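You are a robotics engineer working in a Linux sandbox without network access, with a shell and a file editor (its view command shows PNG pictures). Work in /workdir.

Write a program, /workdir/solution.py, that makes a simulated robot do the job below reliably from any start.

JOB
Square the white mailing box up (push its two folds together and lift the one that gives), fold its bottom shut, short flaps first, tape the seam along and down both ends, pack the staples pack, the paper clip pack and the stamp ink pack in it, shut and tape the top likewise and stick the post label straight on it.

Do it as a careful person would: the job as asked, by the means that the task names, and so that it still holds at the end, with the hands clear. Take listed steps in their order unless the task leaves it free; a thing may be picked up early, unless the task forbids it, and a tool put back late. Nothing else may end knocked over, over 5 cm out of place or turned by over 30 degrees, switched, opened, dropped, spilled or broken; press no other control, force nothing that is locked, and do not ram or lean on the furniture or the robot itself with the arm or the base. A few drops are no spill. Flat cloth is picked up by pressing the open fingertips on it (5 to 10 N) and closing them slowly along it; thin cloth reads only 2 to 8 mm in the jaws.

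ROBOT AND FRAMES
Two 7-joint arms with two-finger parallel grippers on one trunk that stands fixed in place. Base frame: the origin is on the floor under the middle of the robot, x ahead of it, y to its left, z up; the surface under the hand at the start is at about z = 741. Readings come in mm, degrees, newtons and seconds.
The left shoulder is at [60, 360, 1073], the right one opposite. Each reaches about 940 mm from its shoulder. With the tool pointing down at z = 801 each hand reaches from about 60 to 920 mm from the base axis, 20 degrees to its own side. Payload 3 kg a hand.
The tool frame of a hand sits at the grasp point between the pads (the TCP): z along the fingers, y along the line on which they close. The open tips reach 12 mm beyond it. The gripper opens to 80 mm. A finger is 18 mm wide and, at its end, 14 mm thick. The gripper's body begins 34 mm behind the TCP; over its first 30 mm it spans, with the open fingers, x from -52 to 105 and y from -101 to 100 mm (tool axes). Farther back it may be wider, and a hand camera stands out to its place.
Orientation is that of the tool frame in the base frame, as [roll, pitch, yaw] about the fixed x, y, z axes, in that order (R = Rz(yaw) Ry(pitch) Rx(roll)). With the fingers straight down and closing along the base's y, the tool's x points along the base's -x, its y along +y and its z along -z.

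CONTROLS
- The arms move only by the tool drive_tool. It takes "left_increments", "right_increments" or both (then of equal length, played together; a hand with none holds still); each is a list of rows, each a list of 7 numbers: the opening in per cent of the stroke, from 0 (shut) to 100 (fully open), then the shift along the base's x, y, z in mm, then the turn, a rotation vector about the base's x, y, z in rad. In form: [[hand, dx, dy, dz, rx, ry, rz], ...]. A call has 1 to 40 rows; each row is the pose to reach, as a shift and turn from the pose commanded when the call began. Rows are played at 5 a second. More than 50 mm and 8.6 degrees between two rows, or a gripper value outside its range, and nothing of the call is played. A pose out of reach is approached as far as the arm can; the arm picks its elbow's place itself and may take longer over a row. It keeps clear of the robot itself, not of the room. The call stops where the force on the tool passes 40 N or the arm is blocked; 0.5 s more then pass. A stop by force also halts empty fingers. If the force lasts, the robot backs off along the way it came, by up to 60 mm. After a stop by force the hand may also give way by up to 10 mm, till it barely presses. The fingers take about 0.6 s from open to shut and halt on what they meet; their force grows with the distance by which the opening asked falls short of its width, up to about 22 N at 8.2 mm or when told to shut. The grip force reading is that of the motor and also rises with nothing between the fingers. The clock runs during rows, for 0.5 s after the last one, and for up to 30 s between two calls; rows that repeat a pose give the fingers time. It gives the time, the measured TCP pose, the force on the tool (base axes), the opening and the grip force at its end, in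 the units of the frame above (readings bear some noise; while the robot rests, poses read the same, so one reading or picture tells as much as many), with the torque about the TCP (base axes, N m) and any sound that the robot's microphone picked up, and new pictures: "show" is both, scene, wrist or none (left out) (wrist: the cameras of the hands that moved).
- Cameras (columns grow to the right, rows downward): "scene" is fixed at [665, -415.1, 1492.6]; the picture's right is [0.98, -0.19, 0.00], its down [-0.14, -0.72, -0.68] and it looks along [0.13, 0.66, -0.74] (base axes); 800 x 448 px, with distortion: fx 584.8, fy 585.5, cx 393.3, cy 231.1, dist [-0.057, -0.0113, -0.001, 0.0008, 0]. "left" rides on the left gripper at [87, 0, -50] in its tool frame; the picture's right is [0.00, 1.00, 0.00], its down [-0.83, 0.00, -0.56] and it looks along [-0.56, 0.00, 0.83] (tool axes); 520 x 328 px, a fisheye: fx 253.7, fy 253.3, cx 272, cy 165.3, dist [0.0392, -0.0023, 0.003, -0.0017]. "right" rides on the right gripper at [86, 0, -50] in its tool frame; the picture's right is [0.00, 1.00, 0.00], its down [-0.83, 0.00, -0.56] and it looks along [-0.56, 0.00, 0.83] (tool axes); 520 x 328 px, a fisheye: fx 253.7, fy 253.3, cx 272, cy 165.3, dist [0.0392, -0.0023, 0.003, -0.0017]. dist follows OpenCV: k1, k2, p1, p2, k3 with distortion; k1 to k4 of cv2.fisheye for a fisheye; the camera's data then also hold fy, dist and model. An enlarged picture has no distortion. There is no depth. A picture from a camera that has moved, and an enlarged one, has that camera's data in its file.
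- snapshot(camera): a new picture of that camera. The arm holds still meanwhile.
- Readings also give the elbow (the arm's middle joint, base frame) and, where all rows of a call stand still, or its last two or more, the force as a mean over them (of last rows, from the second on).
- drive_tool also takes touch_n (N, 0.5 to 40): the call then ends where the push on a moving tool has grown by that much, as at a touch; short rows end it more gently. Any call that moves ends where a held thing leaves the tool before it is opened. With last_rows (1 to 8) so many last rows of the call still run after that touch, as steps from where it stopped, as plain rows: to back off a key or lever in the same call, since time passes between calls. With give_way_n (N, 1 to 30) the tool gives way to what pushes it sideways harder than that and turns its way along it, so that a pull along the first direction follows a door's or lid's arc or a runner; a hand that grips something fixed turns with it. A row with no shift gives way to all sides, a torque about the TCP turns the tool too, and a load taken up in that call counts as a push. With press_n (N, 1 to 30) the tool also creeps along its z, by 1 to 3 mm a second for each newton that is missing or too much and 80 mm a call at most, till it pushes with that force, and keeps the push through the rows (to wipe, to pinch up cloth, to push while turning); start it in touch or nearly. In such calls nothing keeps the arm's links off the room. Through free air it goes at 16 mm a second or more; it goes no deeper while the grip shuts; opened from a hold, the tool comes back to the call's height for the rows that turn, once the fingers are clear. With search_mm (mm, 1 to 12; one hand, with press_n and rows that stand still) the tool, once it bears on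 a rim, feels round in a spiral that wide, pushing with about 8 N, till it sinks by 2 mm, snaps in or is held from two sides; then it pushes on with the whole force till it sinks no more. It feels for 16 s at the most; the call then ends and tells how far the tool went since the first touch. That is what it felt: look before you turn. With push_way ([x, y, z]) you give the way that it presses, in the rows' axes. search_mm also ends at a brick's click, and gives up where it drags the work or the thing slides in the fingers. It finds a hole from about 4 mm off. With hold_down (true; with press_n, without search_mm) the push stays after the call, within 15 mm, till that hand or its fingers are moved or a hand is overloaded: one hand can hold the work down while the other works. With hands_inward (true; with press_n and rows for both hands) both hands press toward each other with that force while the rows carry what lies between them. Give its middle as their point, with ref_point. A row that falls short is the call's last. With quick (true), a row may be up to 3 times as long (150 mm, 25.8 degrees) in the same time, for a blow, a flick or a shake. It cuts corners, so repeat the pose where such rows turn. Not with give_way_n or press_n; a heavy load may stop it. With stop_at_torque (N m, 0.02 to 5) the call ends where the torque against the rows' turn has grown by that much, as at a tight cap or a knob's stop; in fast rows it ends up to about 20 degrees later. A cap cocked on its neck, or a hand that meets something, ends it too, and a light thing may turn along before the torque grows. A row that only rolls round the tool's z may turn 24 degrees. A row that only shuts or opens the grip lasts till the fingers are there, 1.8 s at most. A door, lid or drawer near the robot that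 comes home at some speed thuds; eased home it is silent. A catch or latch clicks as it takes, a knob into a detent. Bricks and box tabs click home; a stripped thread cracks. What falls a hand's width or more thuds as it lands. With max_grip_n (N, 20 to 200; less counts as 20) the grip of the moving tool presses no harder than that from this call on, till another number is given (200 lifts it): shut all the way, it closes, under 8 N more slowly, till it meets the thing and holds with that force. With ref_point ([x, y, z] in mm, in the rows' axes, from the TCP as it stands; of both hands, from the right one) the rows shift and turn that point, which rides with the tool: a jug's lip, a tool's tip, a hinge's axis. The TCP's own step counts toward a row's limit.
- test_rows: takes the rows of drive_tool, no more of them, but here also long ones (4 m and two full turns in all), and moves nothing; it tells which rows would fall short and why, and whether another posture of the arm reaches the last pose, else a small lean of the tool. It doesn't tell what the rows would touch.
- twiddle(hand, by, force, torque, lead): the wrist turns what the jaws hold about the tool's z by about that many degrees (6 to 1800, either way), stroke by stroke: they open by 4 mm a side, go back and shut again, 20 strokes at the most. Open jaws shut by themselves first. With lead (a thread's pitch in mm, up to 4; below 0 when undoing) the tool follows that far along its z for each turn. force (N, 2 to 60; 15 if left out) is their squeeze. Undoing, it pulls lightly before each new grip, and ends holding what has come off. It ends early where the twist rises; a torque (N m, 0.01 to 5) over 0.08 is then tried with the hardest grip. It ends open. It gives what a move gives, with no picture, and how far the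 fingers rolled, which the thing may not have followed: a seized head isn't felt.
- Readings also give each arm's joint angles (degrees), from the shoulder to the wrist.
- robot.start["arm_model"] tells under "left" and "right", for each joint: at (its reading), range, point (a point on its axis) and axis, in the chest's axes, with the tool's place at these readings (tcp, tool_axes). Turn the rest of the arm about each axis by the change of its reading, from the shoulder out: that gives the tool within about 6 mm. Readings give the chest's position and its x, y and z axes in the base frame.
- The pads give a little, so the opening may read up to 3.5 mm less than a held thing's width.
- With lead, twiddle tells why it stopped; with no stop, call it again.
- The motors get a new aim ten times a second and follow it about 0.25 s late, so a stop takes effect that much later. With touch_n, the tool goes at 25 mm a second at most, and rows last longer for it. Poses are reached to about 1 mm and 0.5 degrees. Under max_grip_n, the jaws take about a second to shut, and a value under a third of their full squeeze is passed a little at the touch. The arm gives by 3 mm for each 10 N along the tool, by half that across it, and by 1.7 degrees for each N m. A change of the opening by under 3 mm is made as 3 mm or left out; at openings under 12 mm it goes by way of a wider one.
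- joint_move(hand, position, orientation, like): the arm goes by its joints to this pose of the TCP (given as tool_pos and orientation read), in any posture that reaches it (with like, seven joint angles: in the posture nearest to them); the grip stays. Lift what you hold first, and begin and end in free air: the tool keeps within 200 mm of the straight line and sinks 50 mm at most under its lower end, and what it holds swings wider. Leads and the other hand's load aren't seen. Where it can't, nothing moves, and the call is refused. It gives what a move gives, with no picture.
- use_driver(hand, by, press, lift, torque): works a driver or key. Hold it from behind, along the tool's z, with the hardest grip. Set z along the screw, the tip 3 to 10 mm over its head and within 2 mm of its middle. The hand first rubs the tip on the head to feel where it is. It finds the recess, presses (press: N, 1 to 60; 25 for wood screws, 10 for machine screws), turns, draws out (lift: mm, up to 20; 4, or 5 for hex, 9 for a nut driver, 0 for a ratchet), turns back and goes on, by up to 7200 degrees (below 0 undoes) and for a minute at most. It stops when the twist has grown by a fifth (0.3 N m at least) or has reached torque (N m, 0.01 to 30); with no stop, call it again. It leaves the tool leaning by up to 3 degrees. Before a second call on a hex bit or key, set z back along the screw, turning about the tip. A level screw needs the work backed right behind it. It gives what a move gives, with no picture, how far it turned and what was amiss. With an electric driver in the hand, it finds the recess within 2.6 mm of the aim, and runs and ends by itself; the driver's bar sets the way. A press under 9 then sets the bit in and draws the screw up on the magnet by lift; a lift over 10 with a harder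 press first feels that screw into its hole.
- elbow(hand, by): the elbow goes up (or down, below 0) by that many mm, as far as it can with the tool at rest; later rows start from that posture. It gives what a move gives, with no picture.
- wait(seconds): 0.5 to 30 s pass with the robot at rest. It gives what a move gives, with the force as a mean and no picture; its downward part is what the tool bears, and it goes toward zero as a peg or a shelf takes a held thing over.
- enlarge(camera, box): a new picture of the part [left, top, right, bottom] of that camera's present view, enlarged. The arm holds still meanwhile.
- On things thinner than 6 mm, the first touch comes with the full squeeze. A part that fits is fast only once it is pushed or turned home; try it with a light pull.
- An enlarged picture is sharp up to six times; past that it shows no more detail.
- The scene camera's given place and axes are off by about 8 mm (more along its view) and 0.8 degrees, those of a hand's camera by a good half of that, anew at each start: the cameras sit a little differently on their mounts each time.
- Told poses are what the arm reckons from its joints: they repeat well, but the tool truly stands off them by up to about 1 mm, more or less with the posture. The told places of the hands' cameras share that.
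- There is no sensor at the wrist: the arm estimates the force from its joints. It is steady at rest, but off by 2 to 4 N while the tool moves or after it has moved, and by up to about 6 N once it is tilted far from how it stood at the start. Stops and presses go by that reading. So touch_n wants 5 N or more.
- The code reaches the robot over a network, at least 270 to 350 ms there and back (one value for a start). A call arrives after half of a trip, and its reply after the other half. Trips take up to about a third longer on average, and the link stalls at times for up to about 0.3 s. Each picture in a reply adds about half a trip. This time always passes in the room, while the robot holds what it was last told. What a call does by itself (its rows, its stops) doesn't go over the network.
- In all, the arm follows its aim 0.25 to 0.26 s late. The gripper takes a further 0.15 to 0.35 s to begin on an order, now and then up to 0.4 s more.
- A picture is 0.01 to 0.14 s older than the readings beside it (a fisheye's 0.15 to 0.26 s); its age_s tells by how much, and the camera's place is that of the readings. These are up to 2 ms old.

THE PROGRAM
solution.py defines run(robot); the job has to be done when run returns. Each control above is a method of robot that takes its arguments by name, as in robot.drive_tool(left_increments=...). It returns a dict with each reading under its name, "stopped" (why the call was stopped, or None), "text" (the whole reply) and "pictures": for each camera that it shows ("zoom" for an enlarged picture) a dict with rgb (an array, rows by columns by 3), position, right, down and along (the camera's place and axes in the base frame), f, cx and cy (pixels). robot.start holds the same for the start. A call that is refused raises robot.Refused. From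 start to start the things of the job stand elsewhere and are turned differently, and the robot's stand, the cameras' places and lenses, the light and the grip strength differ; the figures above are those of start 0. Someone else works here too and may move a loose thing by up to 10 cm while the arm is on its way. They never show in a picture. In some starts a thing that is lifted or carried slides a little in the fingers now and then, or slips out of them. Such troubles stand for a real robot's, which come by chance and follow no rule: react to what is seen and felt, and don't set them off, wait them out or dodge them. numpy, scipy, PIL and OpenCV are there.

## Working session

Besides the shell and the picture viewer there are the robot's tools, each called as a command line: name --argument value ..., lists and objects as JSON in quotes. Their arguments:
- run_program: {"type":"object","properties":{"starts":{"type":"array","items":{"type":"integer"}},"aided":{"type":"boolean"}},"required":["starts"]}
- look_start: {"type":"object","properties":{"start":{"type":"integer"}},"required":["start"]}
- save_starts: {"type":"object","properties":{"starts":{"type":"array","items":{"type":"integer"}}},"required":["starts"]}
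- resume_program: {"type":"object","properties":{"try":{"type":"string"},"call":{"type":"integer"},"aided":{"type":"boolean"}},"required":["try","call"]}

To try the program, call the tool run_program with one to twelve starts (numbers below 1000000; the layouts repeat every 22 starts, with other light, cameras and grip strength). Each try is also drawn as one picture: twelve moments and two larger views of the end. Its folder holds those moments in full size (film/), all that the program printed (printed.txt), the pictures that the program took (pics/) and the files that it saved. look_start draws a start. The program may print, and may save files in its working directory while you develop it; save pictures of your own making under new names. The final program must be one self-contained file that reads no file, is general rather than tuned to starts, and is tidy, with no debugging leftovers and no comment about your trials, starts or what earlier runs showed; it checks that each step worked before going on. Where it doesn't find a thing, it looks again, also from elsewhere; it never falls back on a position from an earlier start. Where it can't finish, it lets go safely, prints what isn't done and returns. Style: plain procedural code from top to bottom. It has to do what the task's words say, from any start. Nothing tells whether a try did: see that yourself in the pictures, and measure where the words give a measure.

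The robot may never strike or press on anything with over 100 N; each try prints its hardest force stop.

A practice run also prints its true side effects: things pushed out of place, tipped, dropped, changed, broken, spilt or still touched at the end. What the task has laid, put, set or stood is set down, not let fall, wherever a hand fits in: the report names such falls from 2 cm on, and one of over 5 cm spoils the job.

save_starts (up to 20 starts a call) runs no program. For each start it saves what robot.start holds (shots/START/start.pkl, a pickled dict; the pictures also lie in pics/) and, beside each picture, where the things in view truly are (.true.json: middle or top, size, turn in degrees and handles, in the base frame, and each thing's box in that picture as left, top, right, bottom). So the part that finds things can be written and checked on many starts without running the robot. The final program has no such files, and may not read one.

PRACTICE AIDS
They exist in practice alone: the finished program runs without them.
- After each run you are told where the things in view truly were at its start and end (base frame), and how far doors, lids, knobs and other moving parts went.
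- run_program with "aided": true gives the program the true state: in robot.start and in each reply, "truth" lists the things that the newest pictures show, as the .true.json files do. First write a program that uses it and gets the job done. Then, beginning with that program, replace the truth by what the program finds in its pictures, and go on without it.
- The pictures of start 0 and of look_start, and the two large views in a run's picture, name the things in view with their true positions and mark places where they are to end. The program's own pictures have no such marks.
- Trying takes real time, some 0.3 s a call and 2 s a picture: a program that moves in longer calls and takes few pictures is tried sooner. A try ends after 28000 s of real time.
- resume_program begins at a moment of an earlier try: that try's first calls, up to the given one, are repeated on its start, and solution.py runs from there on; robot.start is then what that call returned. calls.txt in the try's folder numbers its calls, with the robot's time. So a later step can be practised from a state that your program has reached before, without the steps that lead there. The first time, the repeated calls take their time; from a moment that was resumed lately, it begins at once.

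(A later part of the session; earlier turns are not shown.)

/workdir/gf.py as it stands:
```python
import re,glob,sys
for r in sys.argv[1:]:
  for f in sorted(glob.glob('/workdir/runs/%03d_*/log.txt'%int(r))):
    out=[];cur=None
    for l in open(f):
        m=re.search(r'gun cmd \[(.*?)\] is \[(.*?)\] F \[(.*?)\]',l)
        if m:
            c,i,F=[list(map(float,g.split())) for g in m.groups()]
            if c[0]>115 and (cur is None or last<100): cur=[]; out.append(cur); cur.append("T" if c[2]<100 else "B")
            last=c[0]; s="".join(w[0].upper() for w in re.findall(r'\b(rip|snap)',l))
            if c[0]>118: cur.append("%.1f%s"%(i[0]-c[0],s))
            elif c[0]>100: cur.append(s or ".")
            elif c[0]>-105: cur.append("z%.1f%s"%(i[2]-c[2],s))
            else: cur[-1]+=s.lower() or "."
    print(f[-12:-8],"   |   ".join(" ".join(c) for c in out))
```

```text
truly, at the start (base frame, mm): white mailing box middle [724.0, -136.0, 744.0], turned -86.0 degrees; staples pack middle [827.0, 138.0, 768.0], turned -98.0 degrees; white mailing box inside top [679.0, -139.0, 821.0], turned -86.0 degrees; paper clip pack middle [915.0, 119.0, 765.0], turned -108.0 degrees; stamp ink pack middle [850.0, 36.0, 768.0], turned -14.0 degrees; post label middle [765.0, -531.0, 817.0], turned -99.0 degrees; white mailing box back bottom flap middle [646.0, -292.0, 753.0], turned to 0.2 degrees (shut 90.0, open 0.0); white mailing box back wall middle [734.0, -285.0, 753.0], turned to 178.0 degrees (shut 90.0, open 0.0); white mailing box front bottom flap middle [635.0, -142.0, 744.0], turned to 0.0 degrees (shut 90.0, open 0.0); white mailing box back top flap middle [823.0, -279.0, 753.0], turned to 0.0 degrees (shut 90.0, open 0.0); white mailing box left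 bottom flap middle [636.0, -107.0, 751.0], turned to 0.0 degrees (shut 90.0, open 0.0); red tape gun middle [604.0, -532.0, 771.0], turned -111.0 degrees; order board middle [862.0, 89.0, 746.0], turned -102.0 degrees; white mailing box left wall middle [721.0, -101.0, 751.0], turned to 2.0 degrees (shut 90.0, open 0.0); label feeder middle [797.0, -536.0, 780.0], turned -99.0 degrees; white mailing box front top flap middle [812.0, -130.0, 744.0], turned to 0.0 degrees (shut 90.0, open 0.0)
truly, at the end (base frame, mm): white mailing box middle [657.0, -40.0, 795.0], turned 0.0 degrees; post label middle [656.0, -74.0, 848.0], turned -91.0 degrees; red tape gun middle [600.0, -524.0, 771.0], turned -108.0 degrees; white mailing box left top flap middle [585.0, -115.0, 839.0], turned to 93.6 degrees (shut 90.0, open 0.0); white mailing box front top flap middle [656.0, -78.0, 845.0], turned to 90.4 degrees (shut 90.0, open 0.0); white mailing box back top flap middle [661.0, -156.0, 845.0], turned to 90.3 degrees (shut 90.0, open 0.0); white mailing box left wall middle [547.0, -116.0, 795.0], turned to 87.8 degrees (shut 90.0, open 0.0); white mailing box back wall middle [661.0, -194.0, 795.0], turned to 92.2 degrees (shut 90.0, open 0.0)
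truly, parts that move: white mailing box back bottom flap turns from 90 (shut) to 0 (open) degrees: 0.2 at the start, 0.2 to 90.4 on the way, 90 at the end; white mailing box back wall turns from 90 (shut) to 0 (open) degrees: 178 at the start, 45 to 178 on the way, 92.2 at the end; white mailing box front bottom flap turns from 90 (shut) to 0 (open) degrees: 0 at the start, 0 to 90.4 on the way, 90 at the end; white mailing box back top flap turns from 90 (shut) to 0 (open) degrees: 0 at the start, -107.7 to 90.4 on the way, 90.3 at the end; white mailing box left bottom flap turns from 90 (shut) to 0 (open) degrees: 0 at the start, 0 to 151.2 on the way, 89.7 at the end; white mailing box left wall turns from 90 (shut) to 0 (open) degrees: 2 at the start, 2 to 135 on the way, 87.8 at the end; white mailing box front top flap turns from 90 (shut) to 0 (open) degrees: 0 at the start, -106.7 to 90.4 on the way, 90.4 at the end; white mailing box left top flap turns from 90 (shut) to 0 (open) degrees: 0 at the start, 0 to 154.4 on the way, 93.6 at the end
end: step 20 calls 690 clock 1429 real 1471

start 45: the program ran to its end; ended at 1682 s after 781 calls; force stops 0; side effects: none; picture: runs/075_start45/film.png
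truly, at the start (base frame, mm): white mailing box middle [711.0, -156.0, 740.0], turned -77.0 degrees; staples pack middle [808.0, 140.0, 764.0], turned -96.0 degrees; white mailing box inside top [667.0, -166.0, 817.0], turned -77.0 degrees; paper clip pack middle [896.0, 124.0, 761.0], turned -106.0 degrees; stamp ink pack middle [835.0, 38.0, 764.0], turned -12.0 degrees; post label middle [700.0, -484.0, 813.0], turned -121.0 degrees; white mailing box back bottom flap middle [659.0, -322.0, 749.0], turned to 0.0 degrees (shut 90.0, open 0.0); white mailing box back wall middle [745.0, -302.0, 749.0], turned to 178.0 degrees (shut 90.0, open 0.0); white mailing box front bottom flap middle [624.0, -176.0, 740.0], turned to 0.0 degrees (shut 90.0, open 0.0); white mailing box left bottom flap middle [620.0, -141.0, 746.0], turned to 0.0 degrees (shut 90.0, open 0.0); label feeder middle [728.0, -500.0, 776.0], turned -121.0 degrees; white mailing box left wall middle [703.0, -122.0, 746.0], turned to 2.0 degrees (shut 90.0, open 0.0); red tape gun middle [507.0, -531.0, 767.0], turned -101.0 degrees; white mailing box back top flap middle [832.0, -281.0, 749.0], turned to 0.0 degrees (shut 90.0, open 0.0); white mailing box right top flap middle [836.0, -316.0, 743.0], turned to -0.0 degrees (shut 90.0, open 0.0); white mailing box front top flap middle [797.0, -135.0, 740.0], turned to 0.0 degrees (shut 90.0, open 0.0)
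truly, at the end (base frame, mm): white mailing box middle [642.0, -45.0, 791.0], turned -20.0 degrees; post label middle [633.0, -78.0, 844.0], turned -110.0 degrees; red tape gun middle [508.0, -531.0, 767.0], turned -101.0 degrees; white mailing box back top flap middle [609.0, -156.0, 841.0], turned to 90.3 degrees (shut 90.0, open 0.0); white mailing box back wall middle [596.0, -192.0, 791.0], turned to 92.5 degrees (shut 90.0, open 0.0); white mailing box left top flap middle [550.0, -92.0, 835.0], turned to 93.6 degrees (shut 90.0, open 0.0); white mailing box front top flap middle [629.0, -81.0, 841.0], turned to 90.3 degrees (shut 90.0, open 0.0); white mailing box left wall middle [514.0, -80.0, 791.0], turned to 87.5 degrees (shut 90.0, open 0.0); label feeder middle [728.0, -500.0, 776.0], turned -121.0 degrees
truly, parts that move: white mailing box back bottom flap turns from 90 (shut) to 0 (open) degrees: 0 at the start, 0 to 90.5 on the way, 90 at the end; white mailing box back wall turns from 90 (shut) to 0 (open) degrees: 178 at the start, 45 to 178 on the way, 92.5 at the end; white mailing box front bottom flap turns from 90 (shut) to 0 (open) degrees: 0 at the start, -0.2 to 90.4 on the way, 90 at the end; white mailing box left bottom flap turns from 90 (shut) to 0 (open) degrees: 0 at the start, 0 to 151.9 on the way, 89.7 at the end; white mailing box left wall turns from 90 (shut) to 0 (open) degrees: 2 at the start, 2 to 135 on the way, 87.5 at the end; white mailing box back top flap turns from 90 (shut) to 0 (open) degrees: 0 at the start, -108.7 to 90.4 on the way, 90.3 at the end; white mailing box right top flap turns from 90 (shut) to 0 (open) degrees: -0 at the start, -1.2 to 153.1 on the way, 92.8 at the end; white mailing box front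 top flap turns from 90 (shut) to 0 (open) degrees: 0 at the start, -105.6 to 90.4 on the way, 90.3 at the end
Could not put the tape gun back: the tape gun has slipped out of the jaws.
  call 638
Could not put the tape gun back: the tape gun has slipped out of the jaws.
  call 671
end: step 20 calls 776 clock 1671 real 1692

start 51: the program ran to its end; ended at 1449 s after 698 calls; force stops 0; side effects: none; picture: runs/075_start51/film.png
truly, at the start (base frame, mm): white mailing box middle [693.0, -157.0, 751.0], turned -110.0 degrees; staples pack middle [829.0, 139.0, 775.0], turned -101.0 degrees; white mailing box inside top [651.0, -142.0, 828.0], turned -110.0 degrees; paper clip pack middle [916.0, 116.0, 773.0], turned -111.0 degrees; stamp ink pack middle [849.0, 36.0, 776.0], turned -17.0 degrees; post label middle [707.0, -487.0, 825.0], turned -133.0 degrees; white mailing box back wall middle [641.0, -298.0, 760.0], turned to 178.0 degrees (shut 90.0, open 0.0); white mailing box back bottom flap middle [557.0, -267.0, 760.0], turned to 0.0 degrees (shut 90.0, open 0.0); white mailing box right wall middle [628.0, -331.0, 754.0], turned to 2.0 degrees (shut 90.0, open 0.0); white mailing box right bottom flap middle [549.0, -301.0, 754.0], turned to -0.0 degrees (shut 90.0, open 0.0); white mailing box back top flap middle [724.0, -329.0, 760.0], turned to 0.0 degrees (shut 90.0, open 0.0); white mailing box right top flap middle [708.0, -360.0, 754.0], turned to -0.0 degrees (shut 90.0, open 0.0); white mailing box front bottom flap middle [610.0, -126.0, 751.0], turned to 0.0 degrees (shut 90.0, open 0.0); white mailing box left bottom flap middle [626.0, -95.0, 758.0], turned to 0.0 degrees (shut 90.0, open 0.0); white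 mailing box left wall middle [705.0, -124.0, 758.0], turned to 2.0 degrees (shut 90.0, open 0.0); white mailing box front top flap middle [776.0, -188.0, 751.0], turned to 0.0 degrees (shut 90.0, open 0.0)
truly, at the end (base frame, mm): white mailing box middle [651.0, -199.0, 802.0], turned -179.0 degrees; post label middle [644.0, -78.0, 855.0], turned -89.0 degrees; red tape gun middle [519.0, -574.0, 779.0], turned -110.0 degrees; white mailing box back top flap middle [643.0, -84.0, 852.0], turned to 90.3 degrees (shut 90.0, open 0.0); white mailing box back wall middle [642.0, -46.0, 802.0], turned to 92.5 degrees (shut 90.0, open 0.0); white mailing box right top flap middle [573.0, -122.0, 847.0], turned to 92.7 degrees (shut 90.0, open 0.0); white mailing box front top flap middle [650.0, -161.0, 852.0], turned to 90.3 degrees (shut 90.0, open 0.0); white mailing box right wall middle [535.0, -124.0, 802.0], turned to 87.5 degrees (shut 90.0, open 0.0); label feeder middle [732.0, -510.0, 787.0], turned -133.0 degrees
truly, parts that move: white mailing box back wall turns from 90 (shut) to 0 (open) degrees: 178 at the start, 45 to 178 on the way, 92.5 at the end; white mailing box back bottom flap turns from 90 (shut) to 0 (open) degrees: 0 at the start, 0 to 90.4 on the way, 90.2 at the end; white mailing box right wall turns from 90 (shut) to 0 (open) degrees: 2 at the start, 2 to 135 on the way, 87.5 at the end; white mailing box right bottom flap turns from 90 (shut) to 0 (open) degrees: -0 at the start, -0.1 to 154 on the way, 90 at the end; white mailing box back top flap turns from 90 (shut) to 0 (open) degrees: 0 at the start, -105.6 to 90.4 on the way, 90.3 at the end; white mailing box right top flap turns from 90 (shut) to 0 (open) degrees: -0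 at the start, -0 to 153 on the way, 92.7 at the end; white mailing box front bottom flap turns from 90 (shut) to 0 (open) degrees: 0 at the start, 0 to 90.4 on the way, 90 at the end; white mailing box left bottom flap turns from 90 (shut) to 0 (open) degrees: 0 at the start, 0 to 151.3 on the way, 89.7 at the end
end: step 20 calls 694 clock 1440 real 1492

start 55: the program ran to its end; ended at 1460 s after 687 calls; force stops 0; side effects: none; picture: runs/075_start55/film.png
truly, at the start (base frame, mm): staples pack middle [831.0, 148.0, 762.0], turned -92.0 degrees; white mailing box inside top [685.0, -123.0, 815.0], turned -122.0 degrees; paper clip pack middle [921.0, 138.0, 759.0], turned -102.0 degrees; stamp ink pack middle [865.0, 48.0, 762.0], turned -8.0 degrees; post label middle [783.0, -465.0, 811.0], turned -83.0 degrees; white mailing box back wall middle [643.0, -274.0, 747.0], turned to 178.0 degrees (shut 90.0, open 0.0); white mailing box right wall middle [625.0, -304.0, 740.0], turned to 2.0 degrees (shut 90.0, open 0.0); white mailing box right top flap middle [697.0, -349.0, 740.0], turned to -0.0 degrees (shut 90.0, open 0.0); white mailing box back top flap middle [719.0, -321.0, 747.0], turned to 0.0 degrees (shut 90.0, open 0.0); white mailing box right bottom flap middle [553.0, -258.0, 740.0], turned to -0.0 degrees (shut 90.0, open 0.0); white mailing box back bottom flap middle [568.0, -227.0, 747.0], turned to 0.0 degrees (shut 90.0, open 0.0); red tape gun middle [613.0, -510.0, 765.0], turned -94.0 degrees; label feeder middle [816.0, -461.0, 774.0], turned -83.0 degrees; white mailing box front top flap middle [798.0, -194.0, 738.0], turned to 0.0 degrees (shut 90.0, open 0.0); white mailing box front bottom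 flap middle [648.0, -100.0, 738.0], turned to 0.0 degrees (shut 90.0, open 0.0); white mailing box left wall middle [742.0, -117.0, 745.0], turned to 2.0 degrees (shut 90.0, open 0.0)
truly, at the end (base frame, mm): white mailing box middle [678.0, -173.0, 789.0], turned -177.0 degrees; post label middle [670.0, -53.0, 841.0], turned -87.0 degrees; red tape gun middle [618.0, -504.0, 765.0], turned -97.0 degrees; white mailing box right top flap middle [597.0, -98.0, 833.0], turned to 93.2 degrees (shut 90.0, open 0.0); white mailing box back wall middle [664.0, -20.0, 789.0], turned to 92.5 degrees (shut 90.0, open 0.0); white mailing box back top flap middle [666.0, -58.0, 839.0], turned to 90.4 degrees (shut 90.0, open 0.0); white mailing box right wall middle [559.0, -102.0, 789.0], turned to 87.5 degrees (shut 90.0, open 0.0); white mailing box front top flap middle [676.0, -135.0, 839.0], turned to 90.3 degrees (shut 90.0, open 0.0)
truly, parts that move: white mailing box back wall turns from 90 (shut) to 0 (open) degrees: 178 at the start, 45 to 178 on the way, 92.5 at the end; white mailing box right wall turns from 90 (shut) to 0 (open) degrees: 2 at the start, 2 to 135 on the way, 87.5 at the end; white mailing box right top flap turns from 90 (shut) to 0 (open) degrees: -0 at the start, -0 to 153.7 on the way, 93.2 at the end; white mailing box back top flap turns from 90 (shut) to 0 (open) degrees: 0 at the start, -107.5 to 90.4 on the way, 90.4 at the end; white mailing box right bottom flap turns from 90 (shut) to 0 (open) degrees: -0 at the start, -0.3 to 152.9 on the way, 89.9 at the end; white mailing box back bottom flap turns from 90 (shut) to 0 (open) degrees: 0 at the start, 0 to 90.4 on the way, 90.1 at the end; white mailing box front top flap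 turns from 90 (shut) to 0 (open) degrees: 0 at the start, -114.6 to 90.4 on the way, 90.3 at the end; white mailing box front bottom flap turns from 90 (shut) to 0 (open) degrees: 0 at the start, 0 to 90.4 on the way, 90 at the end
end: step 20 calls 683 clock 1450 real 1503

start 36: the program ran to its end; ended at 1398 s after 674 calls; force stops 0; side effects: none; picture: runs/075_start36/film.png
truly, at the start (base frame, mm): white mailing box middle [730.0, -17.0, 744.0], turned -103.0 degrees; staples pack middle [811.0, 267.0, 767.0], turned -89.0 degrees; white mailing box inside top [687.0, -6.0, 820.0], turned -103.0 degrees; paper clip pack middle [901.0, 262.0, 765.0], turned -99.0 degrees; stamp ink pack middle [851.0, 169.0, 768.0], turned -5.0 degrees; post label middle [825.0, -370.0, 817.0], turned -68.0 degrees; white mailing box left bottom flap middle [656.0, 37.0, 750.0], turned to 0.0 degrees (shut 90.0, open 0.0); white mailing box back wall middle [696.0, -163.0, 753.0], turned to 178.0 degrees (shut 90.0, open 0.0); white mailing box back bottom flap middle [609.0, -142.0, 753.0], turned to 0.0 degrees (shut 90.0, open 0.0); white mailing box front bottom flap middle [644.0, 4.0, 744.0], turned to 0.0 degrees (shut 90.0, open 0.0); white mailing box back top flap middle [782.0, -183.0, 753.0], turned to 0.0 degrees (shut 90.0, open 0.0); red tape gun middle [625.0, -457.0, 771.0], turned -85.0 degrees; white mailing box left wall middle [738.0, 17.0, 750.0], turned to 2.0 degrees (shut 90.0, open 0.0); order board middle [854.0, 224.0, 746.0], turned -93.0 degrees; label feeder middle [855.0, -358.0, 779.0], turned -68.0 degrees; white mailing box left top flap middle [821.0, -2.0, 750.0], turned to 0.0 degrees (shut 90.0,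 open 0.0)
truly, at the end (base frame, mm): white mailing box middle [675.0, 44.0, 794.0], turned -12.0 degrees; post label middle [665.0, 8.0, 847.0], turned -102.0 degrees; red tape gun middle [625.0, -456.0, 771.0], turned -85.0 degrees; white mailing box left top flap middle [590.0, -15.0, 839.0], turned to 93.7 degrees (shut 90.0, open 0.0); white mailing box back top flap middle [657.0, -70.0, 845.0], turned to 90.3 degrees (shut 90.0, open 0.0); white mailing box back wall middle [649.0, -108.0, 794.0], turned to 92.5 degrees (shut 90.0, open 0.0); white mailing box front top flap middle [667.0, 6.0, 845.0], turned to 90.4 degrees (shut 90.0, open 0.0); white mailing box left wall middle [553.0, -9.0, 794.0], turned to 87.5 degrees (shut 90.0, open 0.0)
truly, parts that move: white mailing box left bottom flap turns from 90 (shut) to 0 (open) degrees: 0 at the start, 0 to 153.9 on the way, 90.1 at the end; white mailing box back wall turns from 90 (shut) to 0 (open) degrees: 178 at the start, 45 to 178 on the way, 92.5 at the end; white mailing box back bottom flap turns from 90 (shut) to 0 (open) degrees: 0 at the start, 0 to 90.4 on the way, 90 at the end; white mailing box front bottom flap turns from 90 (shut) to 0 (open) degrees: 0 at the start, 0 to 90.4 on the way, 90 at the end; white mailing box back top flap turns from 90 (shut) to 0 (open) degrees: 0 at the start, -106.5 to 90.4 on the way, 90.3 at the end; white mailing box left wall turns from 90 (shut) to 0 (open) degrees: 2 at the start, 2 to 135 on the way, 87.5 at the end; white mailing box left top flap turns from 90 (shut) to 0 (open) degrees: 0 at the start, -0.1 to 154.5 on the way, 93.7 at the end; white mailing box front top flap turns from 90 (shut) to 0 (open) degrees: 0 at the start,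 -105.6 to 90.4 on the way, 90.4 at the end
end: step 20 calls 670 clock 1389 real 1466

start 47: the program ran to its end; ended at 1432 s after 679 calls; force stops 0; side effects: none; picture: runs/075_start47/film.png
truly, at the start (base frame, mm): white mailing box middle [691.0, -114.0, 738.0], turned -101.0 degrees; staples pack middle [813.0, 150.0, 762.0], turned -97.0 degrees; white mailing box inside top [648.0, -105.0, 815.0], turned -101.0 degrees; paper clip pack middle [902.0, 133.0, 760.0], turned -107.0 degrees; stamp ink pack middle [839.0, 48.0, 763.0], turned -13.0 degrees; post label middle [753.0, -463.0, 812.0], turned -72.0 degrees; white mailing box back bottom flap middle [575.0, -243.0, 748.0], turned to 0.0 degrees (shut 90.0, open 0.0); white mailing box right bottom flap middle [572.0, -278.0, 741.0], turned to -0.0 degrees (shut 90.0, open 0.0); white mailing box back wall middle [662.0, -261.0, 748.0], turned to 178.0 degrees (shut 90.0, open 0.0); white mailing box right wall middle [655.0, -295.0, 741.0], turned to 2.0 degrees (shut 90.0, open 0.0); order board middle [850.0, 102.0, 741.0], turned -101.0 degrees; white mailing box right top flap middle [738.0, -312.0, 741.0], turned to -0.0 degrees (shut 90.0, open 0.0); white mailing box back top flap middle [749.0, -278.0, 748.0], turned to 0.0 degrees (shut 90.0, open 0.0); label feeder middle [785.0, -452.0, 774.0], turned -72.0 degrees; white mailing box left bottom flap middle [615.0, -63.0, 745.0], turned to 0.0 degrees (shut 90.0, open 0.0); red tape gun middle [560.0, -535.0, 766.0], turned -86.0 degrees
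truly, at the end (base frame, mm): white mailing box middle [638.0, -198.0, 789.0], turned 170.0 degrees; post label middle [650.0, -81.0, 842.0], turned -101.0 degrees; red tape gun middle [559.0, -532.0, 766.0], turned -86.0 degrees; white mailing box back top flap middle [652.0, -84.0, 840.0], turned to 90.4 degrees (shut 90.0, open 0.0); white mailing box back wall middle [659.0, -46.0, 789.0], turned to 92.5 degrees (shut 90.0, open 0.0); white mailing box front top flap middle [645.0, -161.0, 840.0], turned to 90.3 degrees (shut 90.0, open 0.0); white mailing box right top flap middle [576.0, -108.0, 833.0], turned to 94.6 degrees (shut 90.0, open 0.0); white mailing box right wall middle [539.0, -102.0, 789.0], turned to 87.5 degrees (shut 90.0, open 0.0)
truly, parts that move: white mailing box back bottom flap turns from 90 (shut) to 0 (open) degrees: 0 at the start, 0 to 90.4 on the way, 90.2 at the end; white mailing box right bottom flap turns from 90 (shut) to 0 (open) degrees: -0 at the start, -0.1 to 153.6 on the way, 90.2 at the end; white mailing box back wall turns from 90 (shut) to 0 (open) degrees: 178 at the start, 45 to 178 on the way, 92.5 at the end; white mailing box right wall turns from 90 (shut) to 0 (open) degrees: 2 at the start, 2 to 135 on the way, 87.5 at the end; white mailing box right top flap turns from 90 (shut) to 0 (open) degrees: -0 at the start, -0 to 155.9 on the way, 94.6 at the end; white mailing box back top flap turns from 90 (shut) to 0 (open) degrees: 0 at the start, -105.7 to 90.4 on the way, 90.4 at the end; white mailing box left bottom flap turns from 90 (shut) to 0 (open) degrees: 0 at the start, 0 to 152 on the way, 89.7 at the end; white mailing box front bottom flap turns from 90 (shut) to 0 (open) degrees: 0 at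 the start, 0 to 90.4 on the way, 90 at the end
end: step 20 calls 675 clock 1422 real 1498

start 50: the program ran to its end; ended at 1308 s after 620 calls; force stops 0; side effects: none; picture: runs/075_start50/film.png
truly, at the start (base frame, mm): staples pack middle [782.0, 246.0, 758.0], turned -89.0 degrees; white mailing box inside top [679.0, -63.0, 812.0], turned -112.0 degrees; paper clip pack middle [872.0, 242.0, 756.0], turned -99.0 degrees; stamp ink pack middle [822.0, 149.0, 759.0], turned -5.0 degrees; post label middle [811.0, -361.0, 808.0], turned -94.0 degrees; white mailing box right bottom flap middle [572.0, -218.0, 737.0], turned to -0.0 degrees (shut 90.0, open 0.0); white mailing box back bottom flap middle [582.0, -184.0, 743.0], turned to 0.0 degrees (shut 90.0, open 0.0); white mailing box right wall middle [650.0, -251.0, 737.0], turned to 2.0 degrees (shut 90.0, open 0.0); white mailing box back wall middle [664.0, -218.0, 743.0], turned to 178.0 degrees (shut 90.0, open 0.0); red tape gun middle [589.0, -454.0, 762.0], turned -92.0 degrees; white mailing box right top flap middle [729.0, -283.0, 737.0], turned to -0.0 degrees (shut 90.0, open 0.0); white mailing box back top flap middle [746.0, -252.0, 743.0], turned to 0.0 degrees (shut 90.0, open 0.0); white mailing box front bottom flap middle [639.0, -46.0, 735.0], turned to 0.0 degrees (shut 90.0, open 0.0); white mailing box left bottom flap middle [656.0, -15.0, 742.0], turned to 0.0 degrees (shut 90.0, open 0.0); white mailing box left wall middle [734.0, -47.0, 742.0], turned to 2.0 degrees (shut 90.0, open 0.0); order board middle [825.0, 204.0, 737.0], turned -93.0 degrees
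truly, at the end (base frame, mm): white mailing box middle [675.0, -99.0, 785.0], turned -145.0 degrees; staples pack middle [617.0, -19.0, 754.0], turned 126.0 degrees; white mailing box inside top [632.0, -36.0, 740.0], turned -145.0 degrees; paper clip pack middle [654.0, -74.0, 751.0], turned -146.0 degrees; stamp ink pack middle [617.0, -22.0, 789.0], turned -54.0 degrees; post label middle [811.0, -361.0, 808.0], turned -94.0 degrees; red tape gun middle [591.0, -451.0, 762.0], turned -86.0 degrees; white mailing box right top flap middle [537.0, -101.0, 870.0], turned to 0.0 degrees (shut 90.0, open 0.0); white mailing box back top flap middle [563.0, 52.0, 853.0], turned to -62.5 degrees (shut 90.0, open 0.0); white mailing box right wall middle [537.0, -101.0, 785.0], turned to 87.5 degrees (shut 90.0, open 0.0); white mailing box front top flap middle [695.0, -127.0, 853.0], turned to -63.6 degrees (shut 90.0, open 0.0); white mailing box back wall middle [583.0, 24.0, 785.0], turned to 92.5 degrees (shut 90.0, open 0.0); white mailing box left top flap middle [721.0, 27.0, 870.0], turned to 0.2 degrees (shut 90.0, open 0.0); white mailing box right bottom flap middle [568.0, -78.0, 739.0], turned to 90.3 degrees (shut 90.0, open 0.0)
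truly, parts that move: white mailing box right bottom flap turns from 90 (shut) to 0 (open) degrees: -0 at the start, -0.1 to 153.9 on the way, 90.3 at the end; white mailing box back bottom flap turns from 90 (shut) to 0 (open) degrees: 0 at the start, 0 to 90.4 on the way, 90.2 at the end; white mailing box right wall turns from 90 (shut) to 0 (open) degrees: 2 at the start, 2 to 135 on the way, 87.5 at the end; white mailing box back wall turns from 90 (shut) to 0 (open) degrees: 178 at the start, 45 to 178 on the way, 92.5 at the end; white mailing box right top flap turns from 90 (shut) to 0 (open) degrees: -0 at the start, -0 to -0 on the way, 0 at the end; white mailing box back top flap turns from 90 (shut) to 0 (open) degrees: 0 at the start, -106.1 to 1.1 on the way, -62.5 at the end; white mailing box front bottom flap turns from 90 (shut) to 0 (open) degrees: 0 at the start, 0 to 90.4 on the way, 90.2 at the end; white mailing box left bottom flap turns from 90 (shut) to 0 (open) degrees: 0 at the start, 0 to 152 on the way, 89.9 at the end
Could not tape the bottom: the tape gun has slipped out of the jaws.
  call 222
Could not fold the top's short flaps: the left arm cannot reach its work.
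  call 558
Could not fold the top's short flaps: the left arm cannot reach its work.
  call 575
Could not fold the top's short flaps: the left arm cannot reach its work.
  call 589
Could not fold the top's short flaps: the left arm cannot reach its work.
  call 602
Could not fold the top's short flaps: the left arm cannot reach its work.
  call 612
Not done: fold the top's short flaps; turn it back for taping; fold the top's long flaps; tape the top; stick the label on; press the label down
end: step 15 calls 615 clock 1297 real 1346

start 60: the program ran to its end; ended at 847 s after 418 calls; force stops 0; side effects: none; picture: runs/075_start60/film.png
truly, at the start (base frame, mm): white mailing box middle [690.0, 193.0, 743.0], turned -92.0 degrees; staples pack middle [685.0, 530.0, 767.0], turned -70.0 degrees; white mailing box inside top [646.0, 195.0, 820.0], turned -92.0 degrees; paper clip pack middle [772.0, 555.0, 764.0], turned -80.0 degrees; stamp ink pack middle [755.0, 451.0, 767.0], turned 14.0 degrees; post label middle [904.0, -104.0, 816.0], turned -93.0 degrees; white mailing box left bottom flap middle [607.0, 232.0, 750.0], turned to 0.0 degrees (shut 90.0, open 0.0); white mailing box right bottom flap middle [598.0, 12.0, 746.0], turned to -0.0 degrees (shut 90.0, open 0.0); order board middle [740.0, 504.0, 745.0], turned -74.0 degrees; white mailing box back bottom flap middle [596.0, 47.0, 752.0], turned to 0.0 degrees (shut 90.0, open 0.0); white mailing box right wall middle [683.0, 8.0, 746.0], turned to 2.0 degrees (shut 90.0, open 0.0); white mailing box back wall middle [685.0, 44.0, 752.0], turned to 178.0 degrees (shut 90.0, open 0.0); white mailing box front bottom flap middle [601.0, 197.0, 743.0], turned to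 0.0 degrees (shut 90.0, open 0.0); white mailing box left wall middle [692.0, 229.0, 750.0], turned to 2.0 degrees (shut 90.0, open 0.0); white mailing box right top flap middle [768.0, 5.0, 746.0], turned to -0.0 degrees (shut 90.0, open 0.0); white mailing box back top flap middle [773.0, 40.0, 752.0], turned to 0.0 degrees (shut 90.0, open 0.0)
truly, at the end (base frame, mm): white mailing box middle [601.0, 102.0, 868.0], turned -4.0 degrees; staples pack middle [685.0, 530.0, 767.0], turned -70.0 degrees; white mailing box inside top [606.0, 179.0, 912.0], turned -4.0 degrees; paper clip pack middle [772.0, 555.0, 764.0], turned -80.0 degrees; stamp ink pack middle [755.0, 451.0, 767.0], turned 14.0 degrees; post label middle [904.0, -104.0, 816.0], turned -93.0 degrees; red tape gun middle [724.0, -225.0, 770.0], turned -75.0 degrees; white mailing box left bottom flap middle [536.0, 182.0, 913.0], turned to 92.7 degrees (shut 90.0, open 0.0); white mailing box left wall middle [498.0, 186.0, 868.0], turned to 87.5 degrees (shut 90.0, open 0.0); white mailing box front bottom flap middle [604.0, 140.0, 918.0], turned to 90.4 degrees (shut 90.0, open 0.0); white mailing box back bottom flap middle [615.0, 217.0, 918.0], turned to 90.4 degrees (shut 90.0, open 0.0); white mailing box back wall middle [618.0, 255.0, 868.0], turned to 92.5 degrees (shut 90.0, open 0.0); white mailing box front top flap middle [601.0, 103.0, 779.0], turned to 1.1 degrees (shut 90.0, open 0.0); white mailing box left top flap middle [498.0, 186.0, 783.0], turned to 0.0 degrees (shut 90.0, open 0.0); white mailing box right bottom flap middle [683.0, 175.0, 913.0], turned to 92.9 degrees (shut 90.0, open 0.0)
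truly, parts that move: white mailing box left bottom flap turns from 90 (shut) to 0 (open) degrees: 0 at the start, 0 to 152.9 on the way, 92.7 at the end; white mailing box right bottom flap turns from 90 (shut) to 0 (open) degrees: -0 at the start, -0.2 to 153.2 on the way, 92.9 at the end; white mailing box back bottom flap turns from 90 (shut) to 0 (open) degrees: 0 at the start, 0 to 90.4 on the way, 90.4 at the end; white mailing box right wall turns from 90 (shut) to 0 (open) degrees: 2 at the start, 2 to 135 on the way, 87.5 at the end; white mailing box back wall turns from 90 (shut) to 0 (open) degrees: 178 at the start, 45 to 178 on the way, 92.5 at the end; white mailing box front bottom flap turns from 90 (shut) to 0 (open) degrees: 0 at the start, 0 to 90.4 on the way, 90.4 at the end; white mailing box left wall turns from 90 (shut) to 0 (open) degrees: 2 at the start, 2 to 135 on the way, 87.5 at the end; white mailing box right top flap turns from 90 (shut) to 0 (open) degrees: -0 at the start, -0 to -0 on the way, -0 at the end
Could not tape the bottom: the gun's roller is caught.
  call 254
Could not tape the bottom: the gun's roller is caught.
  call 289
Could not tape the bottom: the tape gun has slid in the jaws.
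  call 310
Could not tape the bottom: the gun's roller is caught.
  call 366
Could not tape the bottom: the gun's roller is caught.
  call 402
Not done: tape the bottom; turn it over; spread the top's long flaps; turn it for packing; pack the staples pack; pack the paper clip pack; pack the stamp ink pack; fold the top's short flaps; turn it back for taping; fold the top's long flaps; tape the top; stick the label on; press the label down
end: step 8 calls 405 clock 815 real 951

start 61: the program ran to its end; ended at 1426 s after 687 calls; force stops 0; side effects: none; picture: runs/075_start61/film.png
truly, at the start (base frame, mm): staples pack middle [804.0, 197.0, 770.0], turned -87.0 degrees; white mailing box inside top [685.0, -125.0, 824.0], turned -100.0 degrees; paper clip pack middle [894.0, 196.0, 768.0], turned -97.0 degrees; stamp ink pack middle [848.0, 102.0, 771.0], turned -3.0 degrees; post label middle [760.0, -489.0, 820.0], turned -105.0 degrees; white mailing box back bottom flap middle [615.0, -264.0, 756.0], turned to 0.1 degrees (shut 90.0, open 0.0); white mailing box right bottom flap middle [612.0, -299.0, 749.0], turned to -0.0 degrees (shut 90.0, open 0.0); white mailing box back wall middle [702.0, -280.0, 756.0], turned to 178.0 degrees (shut 90.0, open 0.0); white mailing box right wall middle [696.0, -315.0, 749.0], turned to 2.0 degrees (shut 90.0, open 0.0); red tape gun middle [607.0, -505.0, 774.0], turned -89.0 degrees; white mailing box front bottom flap middle [642.0, -117.0, 747.0], turned to 0.0 degrees (shut 90.0, open 0.0); white mailing box left bottom flap middle [652.0, -83.0, 754.0], turned to 0.0 degrees (shut 90.0, open 0.0); white mailing box right top flap middle [780.0, -330.0, 749.0], turned to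 -0.0 degrees (shut 90.0, open 0.0); white mailing box back top flap middle [790.0, -296.0, 756.0], turned to 0.0 degrees (shut 90.0, open 0.0); white mailing box left wall middle [735.0, -98.0, 754.0], turned to 2.0 degrees (shut 90.0, open 0.0); order board middle [849.0, 157.0, 749.0], turned -91.0 degrees
truly, at the end (base frame, mm): white mailing box middle [638.0, -15.0, 797.0], turned 3.0 degrees; post label middle [637.0, -49.0, 850.0], turned -86.0 degrees; red tape gun middle [608.0, -501.0, 774.0], turned -90.0 degrees; white mailing box front top flap middle [640.0, -53.0, 848.0], turned to 90.4 degrees (shut 90.0, open 0.0); white mailing box left top flap middle [571.0, -95.0, 842.0], turned to 93.2 degrees (shut 90.0, open 0.0); white mailing box back top flap middle [649.0, -130.0, 848.0], turned to 90.3 degrees (shut 90.0, open 0.0); white mailing box left wall middle [533.0, -98.0, 797.0], turned to 88.2 degrees (shut 90.0, open 0.0); white mailing box back wall middle [651.0, -168.0, 797.0], turned to 91.8 degrees (shut 90.0, open 0.0)
truly, parts that move: white mailing box back bottom flap turns from 90 (shut) to 0 (open) degrees: 0.1 at the start, 0.1 to 90.5 on the way, 90 at the end; white mailing box right bottom flap turns from 90 (shut) to 0 (open) degrees: -0 at the start, -0.1 to 154.7 on the way, 90.9 at the end; white mailing box back wall turns from 90 (shut) to 0 (open) degrees: 178 at the start, 45 to 178 on the way, 91.8 at the end; white mailing box right wall turns from 90 (shut) to 0 (open) degrees: 2 at the start, 2 to 135 on the way, 88.2 at the end; white mailing box front bottom flap turns from 90 (shut) to 0 (open) degrees: 0 at the start, -0.1 to 90.4 on the way, 90 at the end; white mailing box left bottom flap turns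 from 90 (shut) to 0 (open) degrees: 0 at the start, 0 to 151.5 on the way, 89.7 at the end; white mailing box right top flap turns from 90 (shut) to 0 (open) degrees: -0 at the start, -0 to 151.3 on the way, 91.8 at the end; white mailing box back top flap turns from 90 (shut) to 0 (open) degrees: 0 at the start, -107.8 to 90.4 on the way, 90.3 at the end
end: step 20 calls 683 clock 1417 real 1499
```

```bash
cd /workdir
grep "place\|== 1[15]\|!! travel\|turn " runs/075_start50/log.txt | sed -n 3,12p | cut -c1-150; grep -A4 "== 15" runs/075_start50/log.txt | cut -c1-170; grep "gun cmd\|held\|at call" runs/075_start60/log.txt | head -22 | cut -c1-150;  grep "gun cmd" runs/073_start38/log.txt | head -7 | cut -c1-150; python3 gf.py 75 | cut -c1-200
```

```text
165  == 6 turn it for taping call 165 clock 348 real 395 cpu 48
165  place [ 120.  -493.8    0. ] 0.0 room 18 clear 15
165  turn left [ 18.7  20.    1.5 -42.    9.   -6.   20.4  21.6 -89.    9.3  20.4  21.6  20.4  21.6  -8.8  21.6]
359  == 9 turn it over call 359 clock 841 real 966 cpu 151
445  == 11 turn it for packing call 445 clock 1001 real 1087 cpu 165
445  place [ 120.  -523.8    0. ] -48.0 room 16 clear 33
445  turn left [ 25.6 -60.   -5.7  25.6  15.   25.6  25.6  22.3]
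557  == 15 fold the top's short flaps call 557 clock 1214 real 1282 cpu 186
558 !! travel left [ 17.5  74.2   2.2  18.4   9.8  95.7 -36.5] room -13
    travel(hand, placed(base(before), ways)[hand], i == 0, [(base(before) @ T, half) for T, half in keep_off])
557  == 15 fold the top's short flaps call 557 clock 1214 real 1282 cpu 186
558 !! travel left [ 17.5  74.2   2.2  18.4   9.8  95.7 -36.5] room -13
558    File "solution.py", line 1997, in carry_out
    step(*arguments)
    ~~~~^^^^^^^^^^^^
232    held tape gun rec 29 0.68 [1.2 1.  0.3]
242   gun cmd [120.   0. 136.] is [124.7  -0.7 136.5] F [ 4.   2.7 -7. ] FL [-5.8  1.9 27.3] w 22.1 M -0.67 t 1.18 
243   gun cmd [120.3   0.  136. ] is [121.3   0.4 136.4] F [ 2.4  3.2 -5.8] FL [-5.9  2.7 27.1] w 22.5 M -0.32 t 0.49 
244   gun cmd [120.3   0.  136. ] is [121.6   0.3 135.8] F [ 0.4  2.3 -6.4] FL [-6.   2.4 27.5] w 22.5 M -0.30 t 0.58 
245   gun cmd [120.3   0.  136. ] is [121.8  -0.2 135.8] F [ 1.8  0.9 -6.7] FL [-6.2  2.4 27.8] w 22.4 M -0.25 t 0.49 heard: rip
246   gun cmd [119.   0. 172.] is [120.7  -0.5 172.1] F [ 2.2  2.7 -6.1] FL [-6.   2.1 28. ] w 22.5 M -0.32 t 0.69 
248   gun cmd [117.5   0.  164. ] is [119.   -0.6 164.2] F [ 2.2  0.6 -5.9] FL [-6.2  2.3 27.8] w 22.7 M -0.39 t 0.50 
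249   gun cmd [117.5   0.  164. ] is [118.7  -0.5 163.5] F [ 2.8  1.3 -6. ] FL [-6.1  2.  27.8] w 22.7 M -0.22 t 0.50 
250   gun cmd [117.5   0.  164. ] is [118.5  -0.2 163.8] F [ 2.4  1.1 -7.2] FL [-6.1  2.7 28. ] w 22.7 M -0.30 t 0.50 heard: rip
251   gun cmd [120.   0. 183.] is [122.   -0.3 182.7] F [ 1.8  1.4 -7.5] FL [-5.8  2.3 27.5] w 22.4 M -0.33 t 0.78 
252   gun cmd [117.5   0.  189. ] is [119.7  -0.7 188.9] F [ 2.3  1.4 -5.7] FL [-5.9  2.6 27.7] w 22.3 M -0.20 t 0.67 
253   gun cmd [106.    0.  190.5] is [111.1  -0.3 192.1] F [ 3.6  0.9 -1.2] FL [-5.7  2.4 27.9] w 22.9 M -0.67 t 1.27 heard: rip
254   gun cmd [ 93.   0. 185.] is [ 98.4  -1.5 183.7] F [ 4.4  2.  -5. ] FL [-6.2  2.5 28. ] w 24.9 M -0.73 t 1.29 heard: rip
254  at call 254 L [559.5 179.9 932.7] F[-6.   2.9 28. ] w58.7 R [ 735.6  169.7 1102. ] F[ 4.5  1.7 -5. ] w24.9 heard: rip
268    held tape gun rec 33 0.66 [10.7 -0.2  0.3]
278   gun cmd [120.   0. 136.] is [125.2  -0.6 135.9] F [ 3.7  0.6 -5.8] FL [-8.2  2.5 26.1] w 22.2 M -0.48 t 1.17 
279   gun cmd [119.8   0.  136. ] is [121.9  -0.  135.7] F [ 0.7  1.5 -6.1] FL [-8.   2.7 25.9] w 22.4 M -0.25 t 0.46 
280   gun cmd [119.8   0.  136. ] is [121.5  -0.7 135.7] F [ 2.7  2.5 -6.1] FL [-8.   2.5 25.6] w 22.4 M -0.26 t 0.57 
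281   gun cmd [119.8   0.  136. ] is [122.4  -0.5 135.7] F [ 3.   2.2 -5.4] FL [-8.5  2.6 25.8] w 22.3 M -0.41 t 0.67 heard: rip
282   gun cmd [119.   0. 172.] is [121.7  -0.1 172.3] F [ 1.6  2.6 -7.1] FL [-8.5  2.9 25.7] w 22.4 M -0.36 t 0.67 
284   gun cmd [117.5  -0.  164. ] is [118.9  -0.6 163.8] F [ 1.4  3.1 -6.7] FL [-8.3  2.7 25.7] w 22.7 M -0.20 t 0.46 
285   gun cmd [117.5  -0.  164. ] is [119.2  -0.2 163.9] F [ 2.3  2.  -6.3] FL [-8.4  2.5 25.8] w 22.7 M -0.23 t 0.47 heard: rip
255   gun cmd [120.  -0. 133.] is [125.5  -0.7 133.6] F [ 2.4 -0.4 -6.3] FL [-4.6 -0.4 26.7] w 21.8 M -0.53 t 1.37 
256   gun cmd [120.  -0. 133.] is [121.9  -0.5 133.5] F [ 0.5 -1.7 -6.3] FL [-4.5 -0.9 26.9] w 22.2 M -0.23 t 0.77 heard: rip
257   gun cmd [119.  -0. 172.] is [122.   -1.3 171.5] F [ 0.7 -3.  -7.1] FL [-4.5 -1.  26.7] w 22.2 M -0.41 t 0.99 
258   gun cmd [120.  -0. 183.] is [120.1  -0.2 183.5] F [-1.2 -2.1 -5. ] FL [-4.  -0.9 26.1] w 22.2 M -0.18 t 0.23 
259   gun cmd [117.5  -0.  189. ] is [117.   -0.5 189.2] F [-2.  -1.7 -6. ] FL [-4.  -1.  26.3] w 21.8 M 0.14 t 0.00 
260   gun cmd [106.   -0.  190.5] is [104.8   0.2 191.6] F [-2.  -0.7 -1. ] FL [-3.6 -0.6 25.9] w 21.8 M 0.18 t -0.33 heard: rip
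261   gun cmd [ 93.  -0. 185.] is [ 91.3   0.1 191.5] F [-0.4 -1.7  6.3] FL [-3.2 -1.1 26.1] w 21.8 M 0.55 t -0.27 
rt27 B 6.1R 6.0R 0.0 . . z5.4R z5.4R z5.4RR z4.6RR......rr...s   |   T 5.3R 5.8R 0.0 . . z5.4R z5.6R z5.6RRR z4.6RR......rr..s...
rt32 B 6.3R 4.5R 0.7 . . z5.8R z5.9R z6.1RRR z5.5RR......rr...s   |   T 6.7R 4.5R 0.5 . R z4.9R z4.8R z5.0RRR z4.4RR......rr...s
rt36 B 7.1R 3.9R 0.0 . . z5.5R z5.4R z5.6RRR z5.0RR......rr...s   |   T 6.7R 4.9R 0.4 . . z5.9R z5.9R z5.8RR z5.4RR......rr...s
rt45 B 6.4R 4.0R 0.1 . . z5.6R z5.6R z6.1RRR z5.4RR......rr...s   |   T 6.1R 4.1R 0.4 . . z5.7R z5.7R z5.9RRR z5.5RR......rr..s...
rt47 B 5.9R 5.3R 0.2 . . z5.9R z5.6R z5.4RR z4.9RR......rr...s   |   T 6.8R 5.2R -0.6 . . z5.5R z5.5R z5.3RRR z4.6RR......rr...s
rt50 B 6.4R 4.6R 0.1R . . z5.3 z5.2R z5.1RRR z4.7RR......rr...s
rt51 B 7.8R 5.4R -0.4 . . z5.0R z5.3R z5.2RR z5.0RR......rr...s   |   T 6.8R 5.2R 0.8 . . z6.2R z6.2R z6.5RRR z6.0RR......rr...s
rt55 B 5.2 2.0R 2.0 0.4 . R z6.2 z5.6R z5.6RRR z5.1RR.......r....s   |   T 3.7 0.6R 1.7 1.0 . R z5.8R z5.5R z5.4RR z4.6RR.......r....s
rt57 B 5.7R 4.0R 0.2 . . z4.6R z4.6R z4.8RRR z4.0RR.......r...s   |   T 6.1R 3.6R 0.0 . . z4.7R z4.5R z4.7RRR z4.1RR........r..s
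rt59 B 5.2 1.6R 2.1 0.8 . R z6.0 z5.5R z5.5RRR z4.9RR.......r...s   |   T 5.5R 2.4 0.8 . R z5.9R z5.5R z5.2RRR z4.9RR.......r.srsrsrsr.s
rt60 B 4.7 1.0 1.3 1.5R 1.7 . . R 2.0 . R z-1.3R   |   B 5.2 2.1 1.7 2.6R 2.7 . R 2.5 . R z-1.2R   |   B 4.3 1.4 0.7R 1.5 . R 2.3 . R z0.6R   |   B 5.1 2.0 1.0 1.2R 1.6 . . . 2.1 . R z-1.2R
rt61 B 5.2R 3.7R 1.0 . . z5.6R z5.5R z5.8RRR z5.6RR......rr...s   |   T 4.2R 3.1R 1.3 . . z6.0R z5.9R z6.1RRR z5.7RR.......r...s
```

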